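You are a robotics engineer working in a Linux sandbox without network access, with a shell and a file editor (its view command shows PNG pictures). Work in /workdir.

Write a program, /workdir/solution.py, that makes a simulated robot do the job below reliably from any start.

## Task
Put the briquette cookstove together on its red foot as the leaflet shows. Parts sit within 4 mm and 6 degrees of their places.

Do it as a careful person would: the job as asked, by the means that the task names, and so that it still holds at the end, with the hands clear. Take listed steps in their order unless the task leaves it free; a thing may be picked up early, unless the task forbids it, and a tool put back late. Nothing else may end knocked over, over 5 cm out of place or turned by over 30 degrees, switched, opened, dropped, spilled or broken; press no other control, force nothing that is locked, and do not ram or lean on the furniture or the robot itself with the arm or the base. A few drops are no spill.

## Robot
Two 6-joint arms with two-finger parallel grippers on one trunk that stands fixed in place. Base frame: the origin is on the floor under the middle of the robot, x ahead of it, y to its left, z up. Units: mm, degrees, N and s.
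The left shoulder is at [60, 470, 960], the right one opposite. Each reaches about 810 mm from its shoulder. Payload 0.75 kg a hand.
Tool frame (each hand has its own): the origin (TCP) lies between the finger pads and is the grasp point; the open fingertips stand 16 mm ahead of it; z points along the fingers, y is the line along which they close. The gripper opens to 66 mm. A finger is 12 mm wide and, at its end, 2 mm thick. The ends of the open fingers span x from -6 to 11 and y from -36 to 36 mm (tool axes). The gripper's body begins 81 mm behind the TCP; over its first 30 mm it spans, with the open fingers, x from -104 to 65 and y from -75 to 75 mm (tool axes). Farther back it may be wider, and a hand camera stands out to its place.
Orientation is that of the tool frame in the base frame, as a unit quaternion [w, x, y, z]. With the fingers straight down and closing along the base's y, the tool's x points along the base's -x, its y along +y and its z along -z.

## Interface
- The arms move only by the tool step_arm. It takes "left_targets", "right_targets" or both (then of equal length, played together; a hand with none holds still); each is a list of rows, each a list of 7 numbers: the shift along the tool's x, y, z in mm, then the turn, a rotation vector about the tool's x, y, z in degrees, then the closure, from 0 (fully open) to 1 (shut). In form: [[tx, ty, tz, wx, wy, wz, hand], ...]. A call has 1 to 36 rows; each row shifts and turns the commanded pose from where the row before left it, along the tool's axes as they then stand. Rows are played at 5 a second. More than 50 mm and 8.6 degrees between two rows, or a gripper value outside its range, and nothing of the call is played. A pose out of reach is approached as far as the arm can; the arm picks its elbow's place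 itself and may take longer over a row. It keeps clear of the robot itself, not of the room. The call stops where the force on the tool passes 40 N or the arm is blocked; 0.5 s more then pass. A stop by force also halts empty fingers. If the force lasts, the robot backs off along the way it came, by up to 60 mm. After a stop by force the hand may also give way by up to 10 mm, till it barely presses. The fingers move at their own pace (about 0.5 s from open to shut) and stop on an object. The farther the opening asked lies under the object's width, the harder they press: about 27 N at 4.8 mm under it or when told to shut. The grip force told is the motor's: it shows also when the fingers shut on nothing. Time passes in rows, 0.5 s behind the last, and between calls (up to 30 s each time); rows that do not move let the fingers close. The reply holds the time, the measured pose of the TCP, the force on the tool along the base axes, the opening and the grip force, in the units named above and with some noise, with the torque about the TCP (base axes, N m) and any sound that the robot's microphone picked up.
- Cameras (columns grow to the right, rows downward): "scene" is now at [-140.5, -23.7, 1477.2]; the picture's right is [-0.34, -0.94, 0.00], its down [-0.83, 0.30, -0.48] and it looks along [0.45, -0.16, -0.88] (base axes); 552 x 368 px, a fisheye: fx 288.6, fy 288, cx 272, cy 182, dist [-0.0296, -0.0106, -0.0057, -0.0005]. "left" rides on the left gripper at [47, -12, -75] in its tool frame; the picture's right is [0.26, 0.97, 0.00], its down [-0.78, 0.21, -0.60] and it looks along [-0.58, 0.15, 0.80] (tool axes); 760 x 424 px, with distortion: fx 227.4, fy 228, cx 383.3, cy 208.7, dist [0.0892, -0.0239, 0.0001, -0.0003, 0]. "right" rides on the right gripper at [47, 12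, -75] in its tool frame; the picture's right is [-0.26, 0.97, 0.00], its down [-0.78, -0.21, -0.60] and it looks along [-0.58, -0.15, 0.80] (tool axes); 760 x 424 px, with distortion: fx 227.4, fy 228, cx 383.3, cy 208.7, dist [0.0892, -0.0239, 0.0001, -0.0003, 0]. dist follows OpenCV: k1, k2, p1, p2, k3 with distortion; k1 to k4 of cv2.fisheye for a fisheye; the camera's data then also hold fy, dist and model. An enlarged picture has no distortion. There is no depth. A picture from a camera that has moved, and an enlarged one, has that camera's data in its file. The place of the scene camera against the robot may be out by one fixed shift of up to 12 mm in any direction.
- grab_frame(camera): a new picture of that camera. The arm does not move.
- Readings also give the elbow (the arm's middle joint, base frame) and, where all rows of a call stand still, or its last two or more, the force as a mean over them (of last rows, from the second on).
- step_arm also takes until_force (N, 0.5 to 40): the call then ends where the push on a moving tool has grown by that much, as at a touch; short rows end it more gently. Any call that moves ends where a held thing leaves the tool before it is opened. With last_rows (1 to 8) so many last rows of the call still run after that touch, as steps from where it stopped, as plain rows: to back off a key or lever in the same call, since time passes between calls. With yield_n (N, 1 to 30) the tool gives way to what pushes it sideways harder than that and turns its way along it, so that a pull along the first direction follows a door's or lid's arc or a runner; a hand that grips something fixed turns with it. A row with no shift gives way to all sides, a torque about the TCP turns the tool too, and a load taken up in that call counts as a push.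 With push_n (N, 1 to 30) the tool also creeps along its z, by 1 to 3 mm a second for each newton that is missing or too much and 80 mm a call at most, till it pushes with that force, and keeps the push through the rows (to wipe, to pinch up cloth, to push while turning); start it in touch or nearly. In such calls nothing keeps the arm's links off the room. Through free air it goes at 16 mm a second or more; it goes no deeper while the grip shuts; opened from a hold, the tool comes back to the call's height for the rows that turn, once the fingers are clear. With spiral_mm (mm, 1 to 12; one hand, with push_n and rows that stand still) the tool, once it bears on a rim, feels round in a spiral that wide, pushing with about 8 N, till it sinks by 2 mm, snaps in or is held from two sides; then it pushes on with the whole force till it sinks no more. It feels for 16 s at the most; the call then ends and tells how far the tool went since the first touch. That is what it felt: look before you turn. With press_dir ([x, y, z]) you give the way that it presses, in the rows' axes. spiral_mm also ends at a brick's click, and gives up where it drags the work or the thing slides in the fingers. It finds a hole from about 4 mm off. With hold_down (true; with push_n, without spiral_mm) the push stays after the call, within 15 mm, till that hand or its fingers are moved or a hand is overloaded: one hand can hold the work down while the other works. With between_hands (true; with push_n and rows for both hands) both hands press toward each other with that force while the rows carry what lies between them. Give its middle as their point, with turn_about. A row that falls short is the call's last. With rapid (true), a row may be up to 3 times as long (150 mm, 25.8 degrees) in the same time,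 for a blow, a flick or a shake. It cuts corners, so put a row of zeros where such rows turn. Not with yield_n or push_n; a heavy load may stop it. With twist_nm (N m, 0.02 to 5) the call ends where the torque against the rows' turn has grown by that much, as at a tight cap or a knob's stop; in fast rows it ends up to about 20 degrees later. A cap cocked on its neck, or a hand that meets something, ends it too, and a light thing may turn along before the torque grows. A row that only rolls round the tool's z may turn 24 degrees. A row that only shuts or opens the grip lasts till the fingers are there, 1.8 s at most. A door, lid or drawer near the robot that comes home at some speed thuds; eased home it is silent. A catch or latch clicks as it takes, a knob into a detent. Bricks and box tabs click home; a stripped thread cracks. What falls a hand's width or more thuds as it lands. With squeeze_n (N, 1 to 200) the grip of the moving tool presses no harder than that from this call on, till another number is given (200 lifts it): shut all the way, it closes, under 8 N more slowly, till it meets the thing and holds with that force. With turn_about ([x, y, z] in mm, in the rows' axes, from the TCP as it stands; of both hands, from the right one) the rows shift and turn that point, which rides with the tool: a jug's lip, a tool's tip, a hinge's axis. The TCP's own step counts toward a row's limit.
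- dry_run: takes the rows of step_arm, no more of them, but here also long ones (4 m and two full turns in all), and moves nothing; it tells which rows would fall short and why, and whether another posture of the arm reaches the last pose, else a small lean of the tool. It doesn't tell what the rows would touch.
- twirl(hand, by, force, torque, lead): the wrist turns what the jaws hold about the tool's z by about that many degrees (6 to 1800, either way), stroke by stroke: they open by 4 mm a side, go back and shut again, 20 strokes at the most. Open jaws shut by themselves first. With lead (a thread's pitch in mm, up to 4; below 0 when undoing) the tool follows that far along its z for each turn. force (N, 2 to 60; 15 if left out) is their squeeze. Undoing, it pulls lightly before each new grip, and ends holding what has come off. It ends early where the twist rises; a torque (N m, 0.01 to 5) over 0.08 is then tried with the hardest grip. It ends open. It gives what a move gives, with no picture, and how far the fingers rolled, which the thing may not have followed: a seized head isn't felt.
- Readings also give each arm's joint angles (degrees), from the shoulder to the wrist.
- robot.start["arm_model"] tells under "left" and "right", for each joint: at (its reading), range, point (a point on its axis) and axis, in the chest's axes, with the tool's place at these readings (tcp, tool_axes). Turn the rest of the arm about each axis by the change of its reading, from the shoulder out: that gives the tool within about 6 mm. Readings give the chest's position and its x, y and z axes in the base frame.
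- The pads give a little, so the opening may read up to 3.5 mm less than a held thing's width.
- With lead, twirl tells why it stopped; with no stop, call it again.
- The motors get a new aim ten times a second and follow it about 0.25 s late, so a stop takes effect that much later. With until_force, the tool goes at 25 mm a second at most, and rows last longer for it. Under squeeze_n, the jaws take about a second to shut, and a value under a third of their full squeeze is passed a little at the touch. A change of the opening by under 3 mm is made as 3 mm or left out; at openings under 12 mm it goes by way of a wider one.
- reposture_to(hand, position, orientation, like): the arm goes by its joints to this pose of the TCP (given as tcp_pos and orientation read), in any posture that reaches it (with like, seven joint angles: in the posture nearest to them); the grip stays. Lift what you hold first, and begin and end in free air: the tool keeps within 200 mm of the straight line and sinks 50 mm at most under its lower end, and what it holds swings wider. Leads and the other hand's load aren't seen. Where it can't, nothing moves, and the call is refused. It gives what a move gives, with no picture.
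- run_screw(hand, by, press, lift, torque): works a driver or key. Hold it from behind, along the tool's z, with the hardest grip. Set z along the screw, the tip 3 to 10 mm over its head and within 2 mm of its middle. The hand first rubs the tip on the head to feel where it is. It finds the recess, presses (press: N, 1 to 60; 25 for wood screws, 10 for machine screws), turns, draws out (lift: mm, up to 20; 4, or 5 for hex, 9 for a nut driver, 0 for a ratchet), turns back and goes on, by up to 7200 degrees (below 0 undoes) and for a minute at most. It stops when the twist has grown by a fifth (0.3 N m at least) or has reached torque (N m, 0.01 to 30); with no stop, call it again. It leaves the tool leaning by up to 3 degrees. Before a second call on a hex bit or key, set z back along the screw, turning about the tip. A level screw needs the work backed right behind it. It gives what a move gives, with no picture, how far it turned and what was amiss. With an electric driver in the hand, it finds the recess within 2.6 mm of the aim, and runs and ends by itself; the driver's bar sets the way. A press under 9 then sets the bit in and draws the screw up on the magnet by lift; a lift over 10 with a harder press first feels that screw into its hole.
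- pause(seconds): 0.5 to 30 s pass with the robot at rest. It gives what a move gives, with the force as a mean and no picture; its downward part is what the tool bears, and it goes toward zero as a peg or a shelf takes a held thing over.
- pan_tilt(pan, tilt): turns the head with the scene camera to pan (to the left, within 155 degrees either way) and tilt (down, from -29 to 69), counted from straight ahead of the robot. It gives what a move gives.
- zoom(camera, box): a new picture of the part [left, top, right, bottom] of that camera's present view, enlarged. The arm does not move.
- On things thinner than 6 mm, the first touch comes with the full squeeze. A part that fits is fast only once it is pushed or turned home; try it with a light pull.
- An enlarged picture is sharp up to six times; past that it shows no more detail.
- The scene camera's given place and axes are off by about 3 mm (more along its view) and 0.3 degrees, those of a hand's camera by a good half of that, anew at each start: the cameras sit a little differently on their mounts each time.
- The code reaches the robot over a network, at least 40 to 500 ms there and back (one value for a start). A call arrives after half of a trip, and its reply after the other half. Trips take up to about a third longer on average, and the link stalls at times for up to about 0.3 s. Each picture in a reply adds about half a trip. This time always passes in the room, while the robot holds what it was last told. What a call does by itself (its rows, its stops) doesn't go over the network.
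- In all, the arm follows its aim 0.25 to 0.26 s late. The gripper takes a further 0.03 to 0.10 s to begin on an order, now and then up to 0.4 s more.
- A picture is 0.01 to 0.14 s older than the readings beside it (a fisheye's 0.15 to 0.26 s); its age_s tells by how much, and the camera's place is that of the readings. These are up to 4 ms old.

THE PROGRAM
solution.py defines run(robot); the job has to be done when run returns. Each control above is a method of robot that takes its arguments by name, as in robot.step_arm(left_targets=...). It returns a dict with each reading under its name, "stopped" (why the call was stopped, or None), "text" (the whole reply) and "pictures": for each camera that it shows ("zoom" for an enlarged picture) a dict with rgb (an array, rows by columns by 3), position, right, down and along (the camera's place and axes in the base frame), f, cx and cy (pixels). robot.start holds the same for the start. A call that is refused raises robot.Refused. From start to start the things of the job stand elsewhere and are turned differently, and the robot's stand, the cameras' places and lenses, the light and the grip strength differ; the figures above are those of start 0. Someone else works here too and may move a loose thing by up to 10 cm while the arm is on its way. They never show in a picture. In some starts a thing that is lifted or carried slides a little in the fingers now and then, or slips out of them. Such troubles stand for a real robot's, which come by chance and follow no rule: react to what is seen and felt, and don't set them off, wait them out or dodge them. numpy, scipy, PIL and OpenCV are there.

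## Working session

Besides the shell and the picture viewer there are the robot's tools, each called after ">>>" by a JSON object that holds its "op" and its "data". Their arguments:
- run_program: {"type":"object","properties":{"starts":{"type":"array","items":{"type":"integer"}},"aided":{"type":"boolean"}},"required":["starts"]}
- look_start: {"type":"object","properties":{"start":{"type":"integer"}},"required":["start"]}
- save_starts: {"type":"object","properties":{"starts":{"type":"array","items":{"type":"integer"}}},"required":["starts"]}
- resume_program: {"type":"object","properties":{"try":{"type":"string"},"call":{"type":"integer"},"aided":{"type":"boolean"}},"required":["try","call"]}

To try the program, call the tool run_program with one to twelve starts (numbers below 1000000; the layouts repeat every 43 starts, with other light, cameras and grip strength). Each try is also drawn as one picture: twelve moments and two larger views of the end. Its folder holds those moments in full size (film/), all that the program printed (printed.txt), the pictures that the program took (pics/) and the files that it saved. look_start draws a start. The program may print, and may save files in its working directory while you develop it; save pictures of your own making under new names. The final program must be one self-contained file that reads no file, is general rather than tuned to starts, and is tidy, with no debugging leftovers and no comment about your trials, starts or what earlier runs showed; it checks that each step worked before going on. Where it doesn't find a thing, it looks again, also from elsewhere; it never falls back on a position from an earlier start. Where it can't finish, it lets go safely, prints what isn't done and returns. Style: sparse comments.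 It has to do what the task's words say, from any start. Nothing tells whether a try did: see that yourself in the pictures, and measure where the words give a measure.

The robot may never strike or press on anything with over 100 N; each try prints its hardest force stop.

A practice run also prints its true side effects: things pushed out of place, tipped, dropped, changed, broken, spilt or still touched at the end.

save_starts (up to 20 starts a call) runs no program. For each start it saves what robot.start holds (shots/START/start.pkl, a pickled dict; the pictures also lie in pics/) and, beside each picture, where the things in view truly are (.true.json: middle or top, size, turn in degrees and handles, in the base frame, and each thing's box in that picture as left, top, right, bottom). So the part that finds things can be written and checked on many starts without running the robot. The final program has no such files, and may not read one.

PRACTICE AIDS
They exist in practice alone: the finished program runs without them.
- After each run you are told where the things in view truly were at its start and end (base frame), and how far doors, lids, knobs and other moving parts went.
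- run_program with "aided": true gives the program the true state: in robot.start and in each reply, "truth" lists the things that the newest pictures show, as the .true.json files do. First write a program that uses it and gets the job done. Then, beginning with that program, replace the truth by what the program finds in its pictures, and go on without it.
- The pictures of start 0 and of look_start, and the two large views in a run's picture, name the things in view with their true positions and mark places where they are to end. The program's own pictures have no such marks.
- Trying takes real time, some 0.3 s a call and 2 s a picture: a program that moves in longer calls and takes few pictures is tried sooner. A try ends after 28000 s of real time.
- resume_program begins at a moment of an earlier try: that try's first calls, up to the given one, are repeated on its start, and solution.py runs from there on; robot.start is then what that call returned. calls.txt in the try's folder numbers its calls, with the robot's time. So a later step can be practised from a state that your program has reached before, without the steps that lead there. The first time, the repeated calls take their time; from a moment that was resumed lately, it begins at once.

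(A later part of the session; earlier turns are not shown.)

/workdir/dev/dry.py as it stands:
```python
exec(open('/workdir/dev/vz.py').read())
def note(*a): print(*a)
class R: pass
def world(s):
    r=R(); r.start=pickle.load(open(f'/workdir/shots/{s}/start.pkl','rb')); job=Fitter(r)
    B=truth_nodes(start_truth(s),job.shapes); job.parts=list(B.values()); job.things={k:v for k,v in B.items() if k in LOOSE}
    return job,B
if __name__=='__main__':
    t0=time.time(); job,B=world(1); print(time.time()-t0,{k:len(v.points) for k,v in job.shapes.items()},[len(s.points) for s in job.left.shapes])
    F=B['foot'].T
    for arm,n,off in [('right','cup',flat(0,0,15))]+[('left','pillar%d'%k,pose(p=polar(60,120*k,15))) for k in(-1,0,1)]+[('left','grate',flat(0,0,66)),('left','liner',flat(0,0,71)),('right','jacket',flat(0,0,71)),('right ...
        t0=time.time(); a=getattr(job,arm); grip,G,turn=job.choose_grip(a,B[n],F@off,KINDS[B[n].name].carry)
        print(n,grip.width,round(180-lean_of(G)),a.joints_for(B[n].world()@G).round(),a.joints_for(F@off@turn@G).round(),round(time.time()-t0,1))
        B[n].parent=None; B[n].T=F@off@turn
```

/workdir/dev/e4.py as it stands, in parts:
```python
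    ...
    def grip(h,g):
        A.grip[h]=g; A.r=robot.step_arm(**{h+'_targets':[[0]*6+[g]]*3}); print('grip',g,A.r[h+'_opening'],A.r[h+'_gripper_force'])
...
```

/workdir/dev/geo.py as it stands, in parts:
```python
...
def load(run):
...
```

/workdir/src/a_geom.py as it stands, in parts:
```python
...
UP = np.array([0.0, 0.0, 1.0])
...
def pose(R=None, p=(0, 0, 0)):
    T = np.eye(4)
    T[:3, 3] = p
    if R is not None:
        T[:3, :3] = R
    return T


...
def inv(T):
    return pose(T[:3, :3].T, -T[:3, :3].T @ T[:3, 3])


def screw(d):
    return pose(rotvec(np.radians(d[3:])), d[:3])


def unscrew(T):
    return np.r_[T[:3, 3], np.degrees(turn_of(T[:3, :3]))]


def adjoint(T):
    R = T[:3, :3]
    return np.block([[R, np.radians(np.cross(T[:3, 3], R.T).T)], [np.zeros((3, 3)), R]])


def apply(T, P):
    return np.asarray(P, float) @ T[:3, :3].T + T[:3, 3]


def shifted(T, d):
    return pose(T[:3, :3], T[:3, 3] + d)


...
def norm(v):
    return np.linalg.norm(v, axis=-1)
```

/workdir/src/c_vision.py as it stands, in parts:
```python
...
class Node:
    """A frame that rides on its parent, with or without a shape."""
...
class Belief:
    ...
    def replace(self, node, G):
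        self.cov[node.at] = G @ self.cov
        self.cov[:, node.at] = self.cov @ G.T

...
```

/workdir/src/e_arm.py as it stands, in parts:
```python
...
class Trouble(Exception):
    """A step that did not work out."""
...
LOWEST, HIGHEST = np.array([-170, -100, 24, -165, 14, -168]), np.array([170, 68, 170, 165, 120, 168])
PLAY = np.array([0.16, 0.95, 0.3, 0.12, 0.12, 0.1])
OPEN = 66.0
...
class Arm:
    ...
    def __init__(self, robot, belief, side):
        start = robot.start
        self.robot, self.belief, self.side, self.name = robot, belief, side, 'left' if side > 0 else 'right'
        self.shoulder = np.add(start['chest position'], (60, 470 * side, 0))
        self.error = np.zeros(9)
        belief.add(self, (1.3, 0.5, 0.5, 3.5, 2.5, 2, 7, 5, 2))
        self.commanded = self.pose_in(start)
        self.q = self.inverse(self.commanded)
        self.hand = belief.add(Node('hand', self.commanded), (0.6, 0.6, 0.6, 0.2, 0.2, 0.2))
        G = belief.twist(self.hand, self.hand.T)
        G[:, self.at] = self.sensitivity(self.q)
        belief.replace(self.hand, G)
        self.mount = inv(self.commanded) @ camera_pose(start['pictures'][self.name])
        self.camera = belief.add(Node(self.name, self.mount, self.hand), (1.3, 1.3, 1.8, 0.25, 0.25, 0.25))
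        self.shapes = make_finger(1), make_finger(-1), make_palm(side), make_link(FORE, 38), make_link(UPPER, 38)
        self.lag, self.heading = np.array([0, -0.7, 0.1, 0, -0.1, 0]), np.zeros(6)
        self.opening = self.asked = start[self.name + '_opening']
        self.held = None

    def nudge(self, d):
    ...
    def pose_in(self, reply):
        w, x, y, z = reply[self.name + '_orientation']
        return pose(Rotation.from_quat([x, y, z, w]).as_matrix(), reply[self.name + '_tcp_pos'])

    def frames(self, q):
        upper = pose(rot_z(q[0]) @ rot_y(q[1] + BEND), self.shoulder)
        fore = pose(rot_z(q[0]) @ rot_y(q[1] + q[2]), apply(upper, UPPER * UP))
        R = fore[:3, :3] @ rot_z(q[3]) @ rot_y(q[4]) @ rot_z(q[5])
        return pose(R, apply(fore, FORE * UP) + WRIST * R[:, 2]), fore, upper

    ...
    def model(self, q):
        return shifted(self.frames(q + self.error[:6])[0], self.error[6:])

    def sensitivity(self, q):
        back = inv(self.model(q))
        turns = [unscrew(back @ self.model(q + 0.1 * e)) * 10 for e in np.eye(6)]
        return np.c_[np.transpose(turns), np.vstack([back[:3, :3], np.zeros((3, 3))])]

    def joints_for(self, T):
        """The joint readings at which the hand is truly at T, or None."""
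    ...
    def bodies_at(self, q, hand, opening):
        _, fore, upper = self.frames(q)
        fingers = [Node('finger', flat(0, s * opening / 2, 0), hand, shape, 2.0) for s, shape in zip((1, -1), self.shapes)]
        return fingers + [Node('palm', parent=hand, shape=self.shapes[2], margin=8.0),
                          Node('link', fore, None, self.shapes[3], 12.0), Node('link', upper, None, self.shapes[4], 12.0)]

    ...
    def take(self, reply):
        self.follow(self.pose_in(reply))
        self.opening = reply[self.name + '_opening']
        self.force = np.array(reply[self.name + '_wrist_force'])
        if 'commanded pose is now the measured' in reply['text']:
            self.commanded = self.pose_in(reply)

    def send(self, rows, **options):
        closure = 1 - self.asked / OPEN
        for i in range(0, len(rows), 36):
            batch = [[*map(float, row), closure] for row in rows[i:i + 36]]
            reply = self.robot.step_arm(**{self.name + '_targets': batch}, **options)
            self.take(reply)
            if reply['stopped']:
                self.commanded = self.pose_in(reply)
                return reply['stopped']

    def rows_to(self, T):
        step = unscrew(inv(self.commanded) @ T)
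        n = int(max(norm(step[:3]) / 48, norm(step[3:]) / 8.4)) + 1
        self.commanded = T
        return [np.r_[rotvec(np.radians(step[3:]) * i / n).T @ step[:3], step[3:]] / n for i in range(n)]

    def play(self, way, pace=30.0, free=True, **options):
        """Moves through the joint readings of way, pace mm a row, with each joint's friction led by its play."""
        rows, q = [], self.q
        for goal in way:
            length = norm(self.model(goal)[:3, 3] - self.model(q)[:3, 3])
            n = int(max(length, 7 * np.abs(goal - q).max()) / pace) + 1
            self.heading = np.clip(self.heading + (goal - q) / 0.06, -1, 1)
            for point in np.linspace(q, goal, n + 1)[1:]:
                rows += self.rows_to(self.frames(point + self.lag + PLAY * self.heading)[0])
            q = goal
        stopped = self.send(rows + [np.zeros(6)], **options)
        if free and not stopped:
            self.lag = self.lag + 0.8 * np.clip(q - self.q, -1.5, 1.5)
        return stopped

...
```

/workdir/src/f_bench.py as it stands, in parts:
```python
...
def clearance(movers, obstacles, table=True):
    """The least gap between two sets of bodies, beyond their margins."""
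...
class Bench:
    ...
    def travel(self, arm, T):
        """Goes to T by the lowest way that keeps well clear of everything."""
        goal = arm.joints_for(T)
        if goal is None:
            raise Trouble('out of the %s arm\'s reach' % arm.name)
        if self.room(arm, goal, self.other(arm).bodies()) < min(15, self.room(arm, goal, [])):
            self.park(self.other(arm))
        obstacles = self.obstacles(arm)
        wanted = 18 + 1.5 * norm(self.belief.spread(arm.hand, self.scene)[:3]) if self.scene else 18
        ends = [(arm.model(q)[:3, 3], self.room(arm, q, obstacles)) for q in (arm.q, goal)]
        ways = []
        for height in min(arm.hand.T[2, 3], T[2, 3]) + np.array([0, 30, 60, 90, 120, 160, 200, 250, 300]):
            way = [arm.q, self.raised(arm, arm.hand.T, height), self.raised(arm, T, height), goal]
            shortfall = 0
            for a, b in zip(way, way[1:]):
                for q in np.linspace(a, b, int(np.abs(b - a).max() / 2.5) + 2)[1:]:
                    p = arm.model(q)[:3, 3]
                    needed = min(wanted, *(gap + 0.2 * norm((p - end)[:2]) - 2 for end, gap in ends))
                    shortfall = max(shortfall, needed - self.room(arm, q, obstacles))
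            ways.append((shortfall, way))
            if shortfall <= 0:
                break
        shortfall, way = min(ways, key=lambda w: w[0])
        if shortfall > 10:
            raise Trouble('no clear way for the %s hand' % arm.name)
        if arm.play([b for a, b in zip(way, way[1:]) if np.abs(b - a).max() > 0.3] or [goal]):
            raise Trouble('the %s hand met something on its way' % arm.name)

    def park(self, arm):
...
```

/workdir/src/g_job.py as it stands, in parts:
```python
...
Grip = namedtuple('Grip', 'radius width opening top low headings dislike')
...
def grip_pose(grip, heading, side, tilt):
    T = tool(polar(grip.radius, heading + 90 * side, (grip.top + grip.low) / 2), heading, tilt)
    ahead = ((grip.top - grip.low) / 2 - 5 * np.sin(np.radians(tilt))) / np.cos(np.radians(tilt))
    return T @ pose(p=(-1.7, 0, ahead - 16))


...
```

```bash
cd /workdir && cat > dev/reach2.py <<'EOF'
exec(open('/workdir/dev/dry.py').read().split("if __name__")[0])
job,B=world(1); arm=job.right
def gap(name,grip,h,side,tilt,op=None):
    G=grip_pose(grip,h,side,tilt)
    return clearance(arm.bodies_at(arm.q,Node('hand',G),op or grip.opening)[:3],[Node(name,shape=job.shapes[name])],False)
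for name,grips in dict(liner=[Grip(33,8,op,72,low,[0],0) for low in (52,58,61) for op in (20,24)],jacket=[Grip(48.5,3,op,100,low,[0],0) for low in (77,84,88) for op in (20,)]).items():
    for g in grips: print(name,g.low,g.opening,[round(gap(name,g,0,1,t),1) for t in range(0,55,9)],[round(gap(name,g,0,1,t,g.width),1) for t in range(0,55,9)])
for g in [Grip(0,44,62,31,18,[0],0),Grip(0,44,56,31,21,[0],0),Grip(20,4,18,31,17,[0],0),Grip(20,4,16,31,21,[0],0)]:
    print(g)
    for h in range(0,120,10): print(h,[round(gap('ring',g,h,1,t),1) for t in range(0,55,9)])
EOF
python dev/reach2.py | sed 's/np.float64//g; s/[()]//g'
```

```text
liner 52 20 [2.3, 1.5, 0.2, -1.5, -3.9, -5.6, -5.8] [-3.1, -3.5, -4.0, -4.9, -6.0, -5.9, -6.0]
liner 52 24 [4.0, 3.1, 1.8, -1.4, -2.8, -5.5, -6.0] [-3.1, -3.5, -4.0, -4.9, -6.0, -5.9, -6.0]
liner 58 20 [2.7, 2.3, 1.5, -0.2, -1.8, -3.4, -5.8] [-2.5, -2.7, -2.8, -4.1, -4.5, -5.9, -6.0]
liner 58 24 [4.5, 4.0, 2.9, 1.4, -1.2, -3.2, -6.0] [-2.5, -2.7, -2.8, -4.1, -4.5, -5.9, -6.0]
liner 61 20 [3.2, 2.9, 2.1, 0.8, -1.0, -2.3, -5.0] [-2.5, -2.7, -3.0, -3.2, -3.5, -5.4, -5.5]
liner 61 24 [5.1, 4.7, 3.6, 2.4, 0.1, -2.0, -4.5] [-2.5, -2.7, -3.0, -3.2, -3.5, -5.4, -5.5]
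jacket 77 20 [5.5, 5.3, 3.8, 1.8, -0.6, -2.8, -3.4] [-2.2, -2.6, -3.1, -3.5, -3.4, -3.4, -3.4]
jacket 84 20 [6.0, 5.8, 5.0, 3.8, 1.3, -1.5, -3.4] [-2.2, -2.4, -2.6, -3.4, -3.3, -3.2, -3.4]
jacket 88 20 [6.2, 6.1, 5.5, 4.5, 2.9, -0.2, -3.2] [-2.2, -2.3, -2.4, -2.5, -3.4, -3.4, -3.3]
Gripradius=0, width=44, opening=62, top=31, low=18, headings=[0], dislike=0
0 [0.9, 0.2, -0.7, -1.2, -1.5, -3.0, -4.9]
10 [-3.2, -3.2, -3.8, -4.6, -4.5, -4.7, -6.4]
20 [-6.9, -6.5, -6.8, -7.1, -6.8, -6.6, -7.4]
30 [-7.5, -7.6, -6.9, -6.4, -7.2, -7.5, -7.5]
40 [-6.9, -7.8, -7.1, -6.1, -5.1, -5.5, -6.0]
50 [-3.2, -3.5, -3.3, -3.6, -3.6, -3.1, -2.8]
60 [1.0, 1.3, 1.9, 1.8, 1.8, 1.9, 2.0]
70 [-3.3, -3.5, -3.3, -3.6, -3.6, -3.1, -2.8]
80 [-6.9, -7.8, -7.3, -6.1, -5.1, -5.5, -6.0]
90 [-7.0, -7.6, -6.9, -6.5, -7.3, -7.4, -7.3]
100 [-6.9, -6.5, -6.8, -7.0, -6.9, -6.7, -7.5]
110 [-3.2, -3.1, -3.7, -4.5, -4.6, -4.7, -6.2]
Gripradius=0, width=44, opening=56, top=31, low=21, headings=[0], dislike=0
0 [0.3, -0.2, -0.8, -1.2, -1.5, -1.7, -3.4]
10 [-3.3, -3.5, -3.8, -3.8, -3.7, -3.6, -4.6]
20 [-6.2, -6.1, -5.9, -5.7, -5.3, -5.1, -5.7]
30 [-5.9, -5.9, -5.4, -5.7, -5.9, -5.9, -5.9]
40 [-6.2, -5.5, -4.1, -3.9, -4.0, -3.5, -3.1]
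50 [-3.4, -3.4, -3.5, -3.0, -1.9, -0.8, 0.0]
60 [0.0, 0.6, 0.9, 1.0, 1.2, 1.7, 2.3]
70 [-3.4, -3.4, -3.5, -3.0, -1.9, -0.8, 0.0]
80 [-6.2, -5.6, -4.3, -4.0, -4.2, -3.7, -3.2]
90 [-5.7, -5.7, -5.5, -5.7, -5.8, -5.8, -5.8]
100 [-6.2, -6.0, -5.9, -5.7, -5.3, -5.1, -5.7]
110 [-3.3, -3.5, -3.8, -3.8, -3.8, -3.7, -4.5]
Gripradius=20, width=4, opening=18, top=31, low=17, headings=[0], dislike=0
0 [-0.1, -0.8, -1.6, -1.9, -4.0, -4.0, -5.7]
10 [-3.9, -4.2, -4.8, -5.0, -4.9, -5.7, -6.5]
20 [-7.2, -7.5, -7.7, -7.3, -6.7, -7.2, -8.1]
30 [-7.9, -7.8, -7.1, -6.6, -6.5, -6.8, -7.7]
40 [-7.4, -7.3, -7.4, -6.9, -5.7, -5.8, -6.4]
50 [-4.0, -4.3, -4.2, -4.5, -4.6, -4.1, -4.0]
60 [-0.0, 0.3, -0.1, -1.7, -4.0, -3.5, -3.8]
70 [1.6, 0.9, -0.1, -1.7, -4.0, -3.5, -3.8]
80 [1.6, 0.9, -0.1, -1.7, -4.0, -3.5, -3.8]
90 [1.6, 0.9, -0.1, -1.7, -4.0, -3.5, -3.8]
100 [1.6, 0.9, -0.1, -1.7, -4.0, -3.5, -3.8]
110 [1.6, 0.9, -0.1, -1.7, -4.0, -3.5, -3.8]
Gripradius=20, width=4, opening=16, top=31, low=21, headings=[0], dislike=0
0 [0.3, -0.2, -0.8, -1.2, -2.3, -4.0, -3.5]
10 [-3.3, -3.5, -3.8, -3.8, -3.7, -4.0, -4.6]
20 [-6.2, -6.1, -5.9, -5.7, -5.3, -5.1, -5.7]
30 [-5.9, -5.9, -5.4, -5.7, -5.9, -5.9, -5.9]
40 [-6.2, -5.5, -4.1, -3.9, -4.0, -4.0, -3.5]
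50 [-3.4, -3.4, -3.5, -3.0, -2.3, -4.0, -3.5]
60 [0.0, 0.6, 0.8, -0.3, -2.3, -4.0, -3.5]
70 [2.1, 1.4, 0.8, -0.3, -2.3, -4.0, -3.5]
80 [2.1, 1.4, 0.8, -0.3, -2.3, -4.0, -3.5]
90 [2.1, 1.4, 0.8, -0.3, -2.3, -4.0, -3.5]
100 [2.1, 1.4, 0.8, -0.3, -2.3, -4.0, -3.5]
110 [2.1, 1.4, 0.8, -0.3, -2.3, -4.0, -3.5]
```

```bash
cd /workdir && ls runs; for r in 005_start4 006_start4; do echo == $r; cut -c1-260 runs/$r/printed.txt | head -40; done; cat dev/e4.py dev/e5.py | cut -c1-220
```

```text
003_start4
004_start4
005_start4
006_start4
007_start10
008_start12
008_start4
008_start8
009_start0
009_start5
010_start1
010_start10
011_start1
011_start28
== 005_start4
[-53.9  26.4  65.9  -0.   88.6 -53.7] [-53.8  26.4  65.8  -0.1  88.7 -53.7]
[40.2  7.  93.8  0.1 80.  40.2] [40.3  7.  93.7  0.  80.  40.3]
left 3.2 dq [-0.2 -0.5 -0.5 -0.   0.5 -0.5] err [-1.  -2.7  7.9] F [-0.2, -0.4, 2.4] None
right 71.1 dq [ 0.3 -0.6 -0.5  0.7  0.2 -0.1] err [1.5 4.5 5.8] F [1.2, 1.0, 3.9] None
real 76.80464959144592
left 137.1 dq [ 0.3  0.8 -0.3 -0.9 -0.6  0.9] err [ 3.4 -2.9 -2.5] F [7.6, -2.8, 0.5] None
right 139.9 dq [-0.2 -0.8  0.9  0.7  0.2 -0.6] err [-3.7 -2.6  2. ] F [-7.7, -5.2, -0.3] None
real 12.429371356964111
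== 006_start4
left 4.3 dq [-0.2  1.2 -0.4 -0.9  0.4  0.4] err [-1.1 -3.8 -5.9] F [9.0, -2.2, -0.8] None
grip 0 66.0 0.2
grip 0.15 56.1 0.0
grip 0.3 45.9 0.0
grip 0.45 36.0 0.0
grip 0.6 26.0 0.1
grip 0.75 16.1 0.0
grip 0.82 12.1 0.1
grip 0.9 5.9 0.1
grip 0.95 4.0 0.1
grip 1 0.0 25.8
grip 0 66.0 0.1
right 22.9 dq [ 0.   0.9 -0.3  0.1  0.1  0. ] err [ 0.4  0.9 -4.4] F [6.9, 5.5, -1.6] None
grip 0 66.0 0.0
grip 0.15 56.1 0.0
grip 0.3 45.9 0.0
grip 0.45 36.0 0.2
grip 0.6 26.0 0.2
grip 0.75 17.1 0.1
grip 0.82 12.1 0.1
grip 0.9 5.9 0.1
grip 0.95 3.1 0.1
grip 1 0.0 25.8
grip 0 66.0 0.1
right 41.3 dq [-0.1 -0.2  0.1 -0.1  0.2  0.3] err [-0.2 -1.5  1.7] F [-12.0, -8.5, -4.3] None
right 44.9 dq [ 0.  -0.1 -0.1 -0.   0.3  0. ] err [-0.3 -0.2  2. ] F [-9.9, -7.5, -4.2] None
right 47.2 dq [ 0.  -0.  -0.2 -0.1  0.4  0.2] err [-0.3 -0.5  2.1] F [-7.1, -6.5, -3.2] None
right 54.4 dq [ 0.   0.1 -0.3  0.1 -0.  -0.4] err [0.4 0.8 1.2] F [2.4, 2.3, 1.8] None
right 56.8 dq [ 0.   0.1 -0.2  0.1  0.3 -0.2] err [-0.6  0.3  0.5] F [-8.7, -6.8, -3.2] None
right 61.4 dq [ 0.2  1.5 -0.2  0.2  0.   0.2] err [ -2.3   1.1 -10.1] F [7.5, 4.8, -2.8] None
servo [-2.3 -2.5 -2.5] [-7.0, -3.9, -0.2] None
servo [ 0.3  0.7 -0.9] [2.8, 0.9, 2.0] None
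grip 1 21.7 32.6
right 71.3 dq [ 0.4  0.9 -0.3  0.5 -0.3 -0.1] err [-2.1  3.9 -6.1] F [4.9, 4.4, -6.1] None
right 72.7 dq [ 0.4  2.1 -0.1  0.6 -0.3 -0. ] err [ -6.3   1.9 -15.8] F [6.1, 6.1, -12.4] None
right 74.1 dq [ 0.5  3.   0.2  0.7 -0.2  0.1] err [-10.3   0.3 -24. ] F [2.5, 5.2, -15.7] None
right 75.4 dq [ 0.5  3.3  0.3  0.6 -0.2 -0. ] err [-12.4  -0.9 -27.4] F [3.0, 5.0, -19.1] None
right 76.8 dq [ 0.5  3.6  0.6  0.3 -0.2  0.1] err [-13.7  -2.6 -30.6] F [1.1, 2.6, -19.1] None
right 78.4 dq [ 0.3  1.4 -0.  -0.   0.6 -0.3] err [ -6.3  -1.4 -11.1] F [0.3, -1.0, -8.4] None
right 79.8 dq [ 0.1  0.2 -0.2 -0.   0.6 -0.3] err [-1.2 -0.3 -0.7] F [1.0, -1.5, -3.9] None
def run(robot):
    A=Arms(robot); out={}
    def servo(h,T,n=3):
        qt=ik(h,T); qc=qt.copy(); goq(A,h,qc,0,False)
        for i in range(n):
            qc=qc+(qt-joints(A.r,h)); goq(A,h,qc,0,False)
        print('servo',(measured(A.r,h)[:3,3]-T[:3,3]).round(1),A.r[h+'_wrist_force'],A.r['stopped'])
    def grip(h,g):
        A.grip[h]=g; A.r=robot.step_arm(**{h+'_targets':[[0]*6+[g]]*3}); print('grip',g,A.r[h+'_opening'],A.r[h+'_gripper_force'])
    robot.pan_tilt(pan=0,tilt=48)
    s=np.array([456.4,-241.5,0])
    goq(A,'right',ik('right',tool(s+[0,0,860],0,0)))
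    servo('right',tool(s+[0,0,800],0,0))
    servo('right',tool(s+[0,0,771],0,0))
    grip('right',1)
    T=A.cmd['right'].copy()
    for k in range(1,7):
        goq(A,'right',ik('right',pose(T[:3,:3],T[:3,3]+[0,-15*k,0])),3); print(A.r['right_opening'])
    for k in range(1,7):
        goq(A,'right',ik('right',pose(Rz(-7*k)@T[:3,:3],T[:3,3]+[12*k,-90,0])),3); print(A.r['right_opening'])
    grip('right',0)
    T=A.cmd['right'].copy();T[2,3]+=150
    goq(A,'right',ik('right',T),3)
def run(robot):
    A=Arms(robot); out=[]
    robot.pan_tilt(pan=0,tilt=48)
    park={h:ik(h,tool((300,s*640,1020),s*35,0)) for h,s in (('left',1),('right',-1))}
    for h in SH: goq(A,h,park[h])
    r=robot.grab_frame(camera='scene'); full=r['pictures']['scene']; truth=r['truth']
    if isinstance(truth,dict): truth=truth['things']
    def zoom(cam,pic,p,w):
        c=project(pic,np.array(p,float))[0]; H,W=pic['rgb'].shape[:2]; v=w if cam=='scene' else w*H/W
        x=np.clip(c[0],w,W-w-1); y=np.clip(c[1],v,H-v-1)
        return robot.zoom(camera=cam,box=[int(x-w),int(y-v),int(x+w),int(y+v)])['pictures']['zoom']
    out.append(dict(cam='scene',tag='full',pic=full,r=A.r))
    for y in (330,0,-330): out.append(dict(cam='scene',tag='wide',pic=zoom('scene',full,(500,y,760),92),r=A.r))
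    things=[t for t in truth if t['name'] not in('pillar','pot rest','leaflet')]
    for t in things: out.append(dict(cam='scene',tag=t['name'],pic=zoom('scene',full,t['centre'],40),r=A.r))
    for h in SH:
        for t in things:
            p=np.array(t['centre'],float); d=np.hypot(*(p-SH[h])[:2])
            if d>760 or (h=='left')!=(p[1]>0) and t['name']!='stove foot': continue
            for daz,t0 in ((0,0),(-45,25),(45,25)):
                for tilt in range(t0,50,5):
                    T=tool(p,azim(h,p)+daz,tilt); back=(max(865,t['foot_top_z'][1]+55)-p[2])/np.cos(np.radians(tilt))
                    T[:3,3]-=T[:3,2]*back*.5-T[:3,0]*30; T[2,3]=max(865,t['foot_top_z'][1]+55); q=ik(h,T)
                    if q is not None and q[2]>35 and q[4]>18: break
                else: continue
                q0=ik(h,A.cmd[h]); mid=fk(h,(q+q0)/2); mid[2,3]=max(mid[2,3],920); qm=ik(h,mid)
                goq(A,h,[qm if qm is not None else (q+q0)/2,q],2,False)
                pic=robot.grab_frame(camera=h)['pictures'][h]
                out.append(dict(cam=h,tag=t['name'],pic=pic,zoom=zoom(h,pic,p,140),r=A.r,qc=q))
        T=A.cmd[h].copy(); T[2,3]+=60
        goq(A,h,[q for q in (ik(h,T),park[h]) if q is not None])
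    goq(A,'left',ik('left',tool((330,170,1060),-90,25)))
    for az in (0,45,90,180-45):
        goq(A,'right',ik('right',tool((330,-30,1040),az,0)),2)
        pic=robot.grab_frame(camera='left')['pictures']['left']
        out.append(dict(cam='left',tag='hand',pic=pic,zoom=zoom('left',pic,(330,-30,1090),150),r=A.r))
    for o in out: o['r']={k:v for k,v in o['r'].items() if k!='pictures'}
    pickle.dump((truth,out),open('log.pkl','wb'))
```

```bash
cd /workdir && for r in 007_start10 004_start4 003_start4; do echo == $r; cut -c1-200 runs/$r/printed.txt | head -32; done
```

```text
== 007_start10
right 2.9 dq [-0.1 -0.5 -0.3  0.   0.9 -0.2] err [-0.2 -1.2  6.1] F [-4.1, -5.8, 1.8] None
servo [-0.6 -0.5 -1.1] [-7.6, -10.9, 0.9] None
servo [ 0.1  0.3 -0.1] [-2.6, -2.4, 3.9] None
grip 1 21.6 21.9
right 13.8 dq [-0.7 -1.2  0.7 -0.2  0.5 -0.5] err [ 4.2 -5.   8. ] F [-10.1, -17.6, 9.2] None
21.7
right 15.6 dq [-0.8 -1.2  0.6 -0.4  0.6 -0. ] err [ 6.3 -7.5  8.2] F [-10.1, -17.9, 8.6] None
21.4
right 17.3 dq [-1.2 -0.9  0.2 -0.6  1.   0.6] err [ 9.6 -9.5  8.1] F [-8.6, -20.4, 9.7] None
21.7
right 19.1 dq [-1.3 -1.   0.3 -0.7  1.   0.5] err [ 11.7 -10.2   8.3] F [-9.4, -21.0, 7.6] None
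21.9
right 20.8 dq [-1.2 -0.7 -0.1 -0.7  1.2  0.4] err [12.2 -9.2  8.4] F [-8.6, -21.5, 6.7] None
22.1
right 22.7 dq [-1.2 -0.6 -0.2 -0.6  1.   0.1] err [12.3 -8.   8.3] F [-8.8, -19.8, 6.7] None
21.8
right 24.6 dq [-1.4  0.1 -1.7 -0.7  0.3 -0.3] err [17.5 -3.6  8. ] F [6.6, 1.0, 5.2] None
20.4
right 26.5 dq [-0.2  0.3 -0.3 -0.2  0.3 -0.3] err [ 1.8 -1.9 -2.2] F [1.9, 2.1, -0.5] stopped in row 4 (right hand): the held thing left the tool; the commanded pose is now the measured one
0.0
right 28.2 dq [-0.5  0.9 -0.6 -0.4  0.1 -0.3] err [ 5.4 -4.1 -6.2] F [12.0, 16.1, 0.4] None
0.0
right 30.0 dq [-0.7  1.1 -0.9 -0.4  0.6 -0.7] err [ 6.9 -5.  -6.1] F [11.9, 14.9, 0.7] None
0.0
right 31.7 dq [-0.9  0.9 -0.6 -0.5  0.2 -0.3] err [ 8.1 -5.2 -6.2] F [11.8, 14.9, 1.3] None
0.0
right 33.4 dq [-0.9  1.1 -0.8 -0.4  0.2 -0.5] err [ 8.6 -4.7 -6.1] F [10.9, 12.0, -0.4] None
0.0
grip 0 65.5 0.1
right 37.5 dq [-0.3  1.2  1.5 -0.2 -0.8 -0.5] err [  1.3  -5.7 -18.6] F [-0.4, -1.0, -4.6] None
== 004_start4
left t 2.2 cmd [356.4 270.7 892. ] err [-0.9 -1.9 -3.2] [-0.2  0.4  0.2] F [6.2, -5.3, -1.4] q [34.1, -1.1, 0.0, 129.0, 0.6, 32.4, -0.1] None
left t 4.6 cmd [521.6 156.4 821.1] err [-2.2  1.2  2.7] [-0.2  0.5  0.2] F [-6.3, 4.2, 3.0] q [34.2, 32.1, 0.0, 107.7, -1.0, -9.5, 1.3] None
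left t 6.2 cmd [534.2 147.9 786. ] err [-1.  -0.1  4. ] [-0.3  0.5  0.3] F [-4.3, 4.1, 4.1] q [34.3, 41.3, 0.0, 107.1, 0.2, -28.0, 0.5] None
left t 8.1 cmd [480. 100. 950.] err [ 10.9  16.5 -58.7] [-0.8 -0.8  1.4] F [-0.3, -0.7, -4.1] q [39.6, 23.4, 0.0, 107.1, 22.8, -1.7, -22.1] None
left t 10.0 cmd [373.1  77.2 857.3] err [ 21.1   4.5 -37.3] [-2.5 -2.6  1.6] F [2.3, -1.3, 3.4] q [49.2, 27.5, 0.0, 117.6, -0.6, -13.6, -0.2] None
left t 13.3 cmd [ 350.  400. 1000.] err [  0.4  11.  -62.1] [-1.  -1.4  0.2] F [0.0, -2.7, -5.5] q [14.5, -18.9, 0.0, 136.6, 173.3, -41.6, -161.1] None
right t 15.5 cmd [ 386.2 -414.5  895. ] err [1.7 2.3 5.1] [ 0.7 -0.6 -0. ] F [1.5, 1.1, 3.7] q [9.6, 2.9, 0.0, 118.5, 0.7, 57.9, -0.4] None
right t 18.7 cmd [ 362.4 -344.2  870.1] err [-1.6 -0.4  2.3] [ 0.7 -0.3  0.2] F [-4.6, -5.5, -0.2] q [40.0, 8.7, 0.0, 123.4, -34.8, 58.2, 121.7] None
right t 21.4 cmd [ 450. -450.  950.] err [-3.   1.8 -2.9] [0.5 0.3 0.2] F [-5.8, -0.3, -3.0] q [3.6, -2.1, 0.0, 117.1, -0.9, 45.4, 3.9] None
right t 23.0 cmd [ 475.7 -465.7  857.4] err [1.2 2.7 4.6] [ 0.8 -0.3  0. ] F [0.5, 0.1, 4.2] q [0.6, 9.9, 0.0, 122.6, 2.2, 22.2, -1.8] None
right t 25.2 cmd [ 433.1 -466.1  811.5] err [3.8 2.3 4.5] [ 0.9 -0.5  0.1] F [2.8, -0.2, 3.8] q [0.6, 19.2, 0.0, 149.7, -0.9, -44.4, 1.3] None
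right t 27.5 cmd [ 500. -400.  980.] err [ -2.8  -2.1 -13. ] [-0.1  1.3  0.2] F [1.3, -1.8, -4.4] q [13.2, -3.1, 0.0, 126.1, 133.3, -13.3, -125.5] None
right t 29.9 cmd [ 513.9 -340.7  881. ] err [ 2.  -0.9  6.7] [ 0.6 -0.4 -0. ] F [0.6, 0.3, 4.2] q [15.5, 13.2, 0.0, 129.3, -2.0, -18.0, 2.0] None
right t 31.6 cmd [ 503.5 -233.8  848.8] err [-0.9 -1.1  3.1] [ 0.3 -0.  -0.2] F [-6.6, -3.8, 1.8] q [27.9, 21.4, 0.0, 121.0, -0.8, -12.6, 1.0] None
right t 33.4 cmd [ 392.5 -231.3  878.4] err [ 1.8 -0.1 -4.5] [-0.2  0.6 -0.2] F [6.3, 4.2, -3.2] q [35.4, 6.4, 0.0, 126.4, 0.7, 17.9, -0.5] None
right t 36.4 cmd [ 350. -600. 1050.] err [-4.1  2.5 -3.5] [ 1.1 -0.2  0.2] F [-5.8, 3.7, -3.4] q [-31.2, -19.7, 0.0, 115.2, 12.2, 68.1, -34.2] None
== 003_start4
4.19 times; it has an f, cx and cy of its own
{'position': array([-121.5,  -11.9, 1495.1]), 'right': array([-0.1375, -0.9905,  0.    ]), 'down': array([-0.7422,  0.103 , -0.6622]), 'along': array([ 0.6559, -0.0911, -0.7493]), 'f': 1208.2, 'cx': 3
dict_keys(['stopped', 'text', '7.14 times; it has an f, cx and cy of its own', 'truth', 'pictures'])
taken dict_keys(['stopped', 'text', 'taken', 'truth', 'pictures'])
clock: 1.8
left_tcp_pos: [345.1, 79.7, 991.0]
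left_orientation: [-0.005, 0.001, 1.0, 0.006]
left_wrist_force: [-0.9, 1.0, 0.7]
left_mean force: [-0.16, 0.45, -0.13]
left_moment: [0.05, 0.08, -0.01]
left_opening: 66.0
left_gripper_force: 0.1
left_joint angles: [53.9, 26.4, 0.0, 65.9, 0.0, 88.6, 53.7]
left_elbow: [170.1, 319.0, 1201.9]
right_tcp_pos: [356.1, -218.8, 995.0]
right_orientation: [-0.004, 0.0, 1.0, -0.003]
right_wrist_force: [2.5, 1.6, 1.8]
right_mean force: [2.11, 1.46, 1.55]
right_moment: [-0.09, 0.19, -0.04]
right_opening: 66.0
right_gripper_force: 0.0
right_joint angles: [40.2, 6.9, 0.0, 93.8, 0.1, 79.8, 40.2]
right_elbow: [133.0, -408.0, 1251.1]
left joints allow a turn about the tool's z of: [220.0, -120.0]
chest position: [-0.0, 0.1, 960.0]
chest axes: [[1.0, 0.0, 0.0], [0.0, 1.0, 0.0], [0.0, 0.0, 1.0]]
head pan, tilt: [-7.9, 48.5] dict_keys(['stopped', 'text', 'clock', 'left_tcp_pos', 'left_orientation', 'left_wrist_force', 'left_mean force', 'left_moment', 'left_opening', 'left_gripper_force', 'lef
clock: 2.8
left_tcp_pos: [345.2, 79.6, 991.0]
left_orientation: [-0.005, 0.001, 1.0, 0.006]
left_wrist_force: [-0.4, 0.3, 0.5]
left_mean force: [-0.6, 0.69, 0.18]
```

```bash
cd /workdir && python - <<'EOF'
import re
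p='src/e_arm.py'; s=open(p).read()
s=s.replace("PLAY = np.array([0.16, 0.95, 0.3, 0.12, 0.12, 0.1])","PLAY = np.array([0.13, 1.2, 0.24, 0.1, 0.08, 0.1])")
s=s.replace("np.array([0, -0.7, 0.1, 0, -0.1, 0])","np.array([0, -0.7, 0.2, 0, -0.2, 0])")
s=s.replace("        self.held = None\n","        self.held = self.grip = None\n")
s=s[:s.index("    def play(self")]+'''    def play(self, way, pace=30.0):
        """Moves through the joint readings of way, pace mm a row, leading each joint by its play and its learnt lag."""
        rows, q = [], self.q
        for goal in way:
            length = norm(self.model(goal)[:3, 3] - self.model(q)[:3, 3])
            n = int(max(length, 7 * np.abs(goal - q).max()) / pace) + 1
            self.heading = np.clip(self.heading + (goal - q) / 0.06, -1, 1)
            for point in np.linspace(q, goal, n + 1)[1:]:
                rows += self.rows_to(self.frames(point + self.lag + PLAY * self.heading)[0])
            q = goal
        self.send(rows + [np.zeros(6)])
        self.lag = self.lag + 0.7 * np.clip(q - self.q, -1.5, 1.5)

    def reach(self, T):
        q = self.joints_for(T)
        if q is None:
            raise Trouble('a place is out of the %s arm\\'s reach' % self.name)
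        return q

    def straight(self, T, pace=12.0):
        start = self.hand.T
        step = unscrew(inv(start) @ T)
        n = int(norm(step[:3]) / 15) + 1
        self.play([self.reach(start @ screw(step * (i + 1) / n)) for i in range(n)], pace)

    def ease(self, T, point=(0, 0, 0)):
        """A short step that brings a point of the hand to its place, sparing the shoulder a reversal through its play."""
        goal = self.reach(T)
        back = self.q[1] - goal[1]
        if 0 < back < 0.6:
            J = adjoint(inv(pose(T[:3, :3].T, point))) @ self.sensitivity(goal)[:, :6] * np.c_[[3, 3, 0.5, 1.5, 1.5, 1.5]]
            goal = goal + back * np.insert(np.linalg.lstsq(np.delete(J, 1, 1), -J[:, 1], rcond=None)[0], 1, 1)
        self.play([goal], 8.0)

    def miss(self, T, point=(0, 0, 0)):
        return apply(self.hand.T, point) - apply(T, point)

    def descend(self, T, tolerance, point=(0, 0, 0), stride=12.0):
        """Comes down to T in ever shorter steps, then corrects until the point is within tolerance."""
        for _ in range(int(self.miss(T, point)[2] / stride) + 5):
            height = self.miss(T, point)[2]
            self.ease(shifted(T, UP * (max(height - stride, height / 3) if height > 6 else 0)), point)
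            if norm(self.miss(T, point) * (1, 1, 0.5)) < tolerance:
                return

    def relax(self):
        """Takes off whatever push the hand bears on things with."""
        self.heading, self.lag = np.zeros(6), self.free_lag
        self.play([self.q])
        self.lag = self.free_lag

    def fingers(self, opening):
        self.asked = min(opening, OPEN)
        self.send([np.zeros(6)] * 3)
'''
s=s.replace('''    def send(self, rows, **options):''','''    def send(self, rows):''').replace("batch}, **options)","batch})")
s=s.replace('''                self.commanded = self.pose_in(reply)
                return reply['stopped']
''','''                self.commanded = self.pose_in(reply)
                raise Trouble('the %s arm was %s' % (self.name, reply['stopped']))
''')
s=s.replace('''        if 'commanded pose is now the measured' in reply['text']:
            self.commanded = self.pose_in(reply)
''','')
s=s.replace("        self.opening = self.asked","        self.free_lag = self.lag\n        self.opening = self.asked")
open(p,'w').write(s)

p='src/f_bench.py'; s=open(p).read()
s=s.replace('''        if arm.play([b for a, b in zip(way, way[1:]) if np.abs(b - a).max() > 0.3] or [goal]):
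            raise Trouble('the %s hand met something on its way' % arm.name)
''','''        arm.play([b for a, b in zip(way, way[1:]) if np.abs(b - a).max() > 0.3] or [goal])
        arm.free_lag = arm.lag
''')
s=s.replace('''        goal = arm.joints_for(T)
        if goal is None:
            raise Trouble('out of the %s arm\\'s reach' % arm.name)
''','''        goal = arm.reach(T)
''')
open(p,'w').write(s)
EOF
grep -n "goal = arm.reach\|free_lag" src/*.py; python - <<'EOF'
import json,glob,collections
c=collections.Counter()
for f in glob.glob('/workdir/shots/*/pics/000_scene.true.json'):
    for t in json.load(open(f))['things']: c[t['name'],t['tilt'],tuple(sorted(t['size']))]+=1
for k,v in sorted(c.items()): print(k,v)
EOF
```

```text
src/e_arm.py:39:        self.free_lag = self.lag
src/e_arm.py:186:        self.heading, self.lag = np.zeros(6), self.free_lag
src/e_arm.py:188:        self.lag = self.free_lag
src/f_bench.py:200:        goal = arm.reach(T)
src/f_bench.py:222:        arm.free_lag = arm.lag
('ash cup', 0, (22.0, 58.0, 58.0)) 30
('clay liner', 0, (72.0, 74.0, 74.0)) 30
('grate', 0, (18.0, 124.0, 127.0)) 30
('leaflet', 0, (193.0, 265.0, 420.0)) 2
('pillar', 0, (12.0, 12.0, 64.0)) 89
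('pillar block', 0, (26.0, 55.0, 150.0)) 30
('pot rest', 0, (6.0, 40.0, 42.0)) 89
('slotted holder', 0, (22.0, 55.0, 150.0)) 30
('stove foot', 0, (32.0, 160.0, 160.0)) 30
('stove jacket', 0, (100.0, 100.0, 100.0)) 30
('top ring', 0, (31.0, 112.0, 112.0)) 30
```

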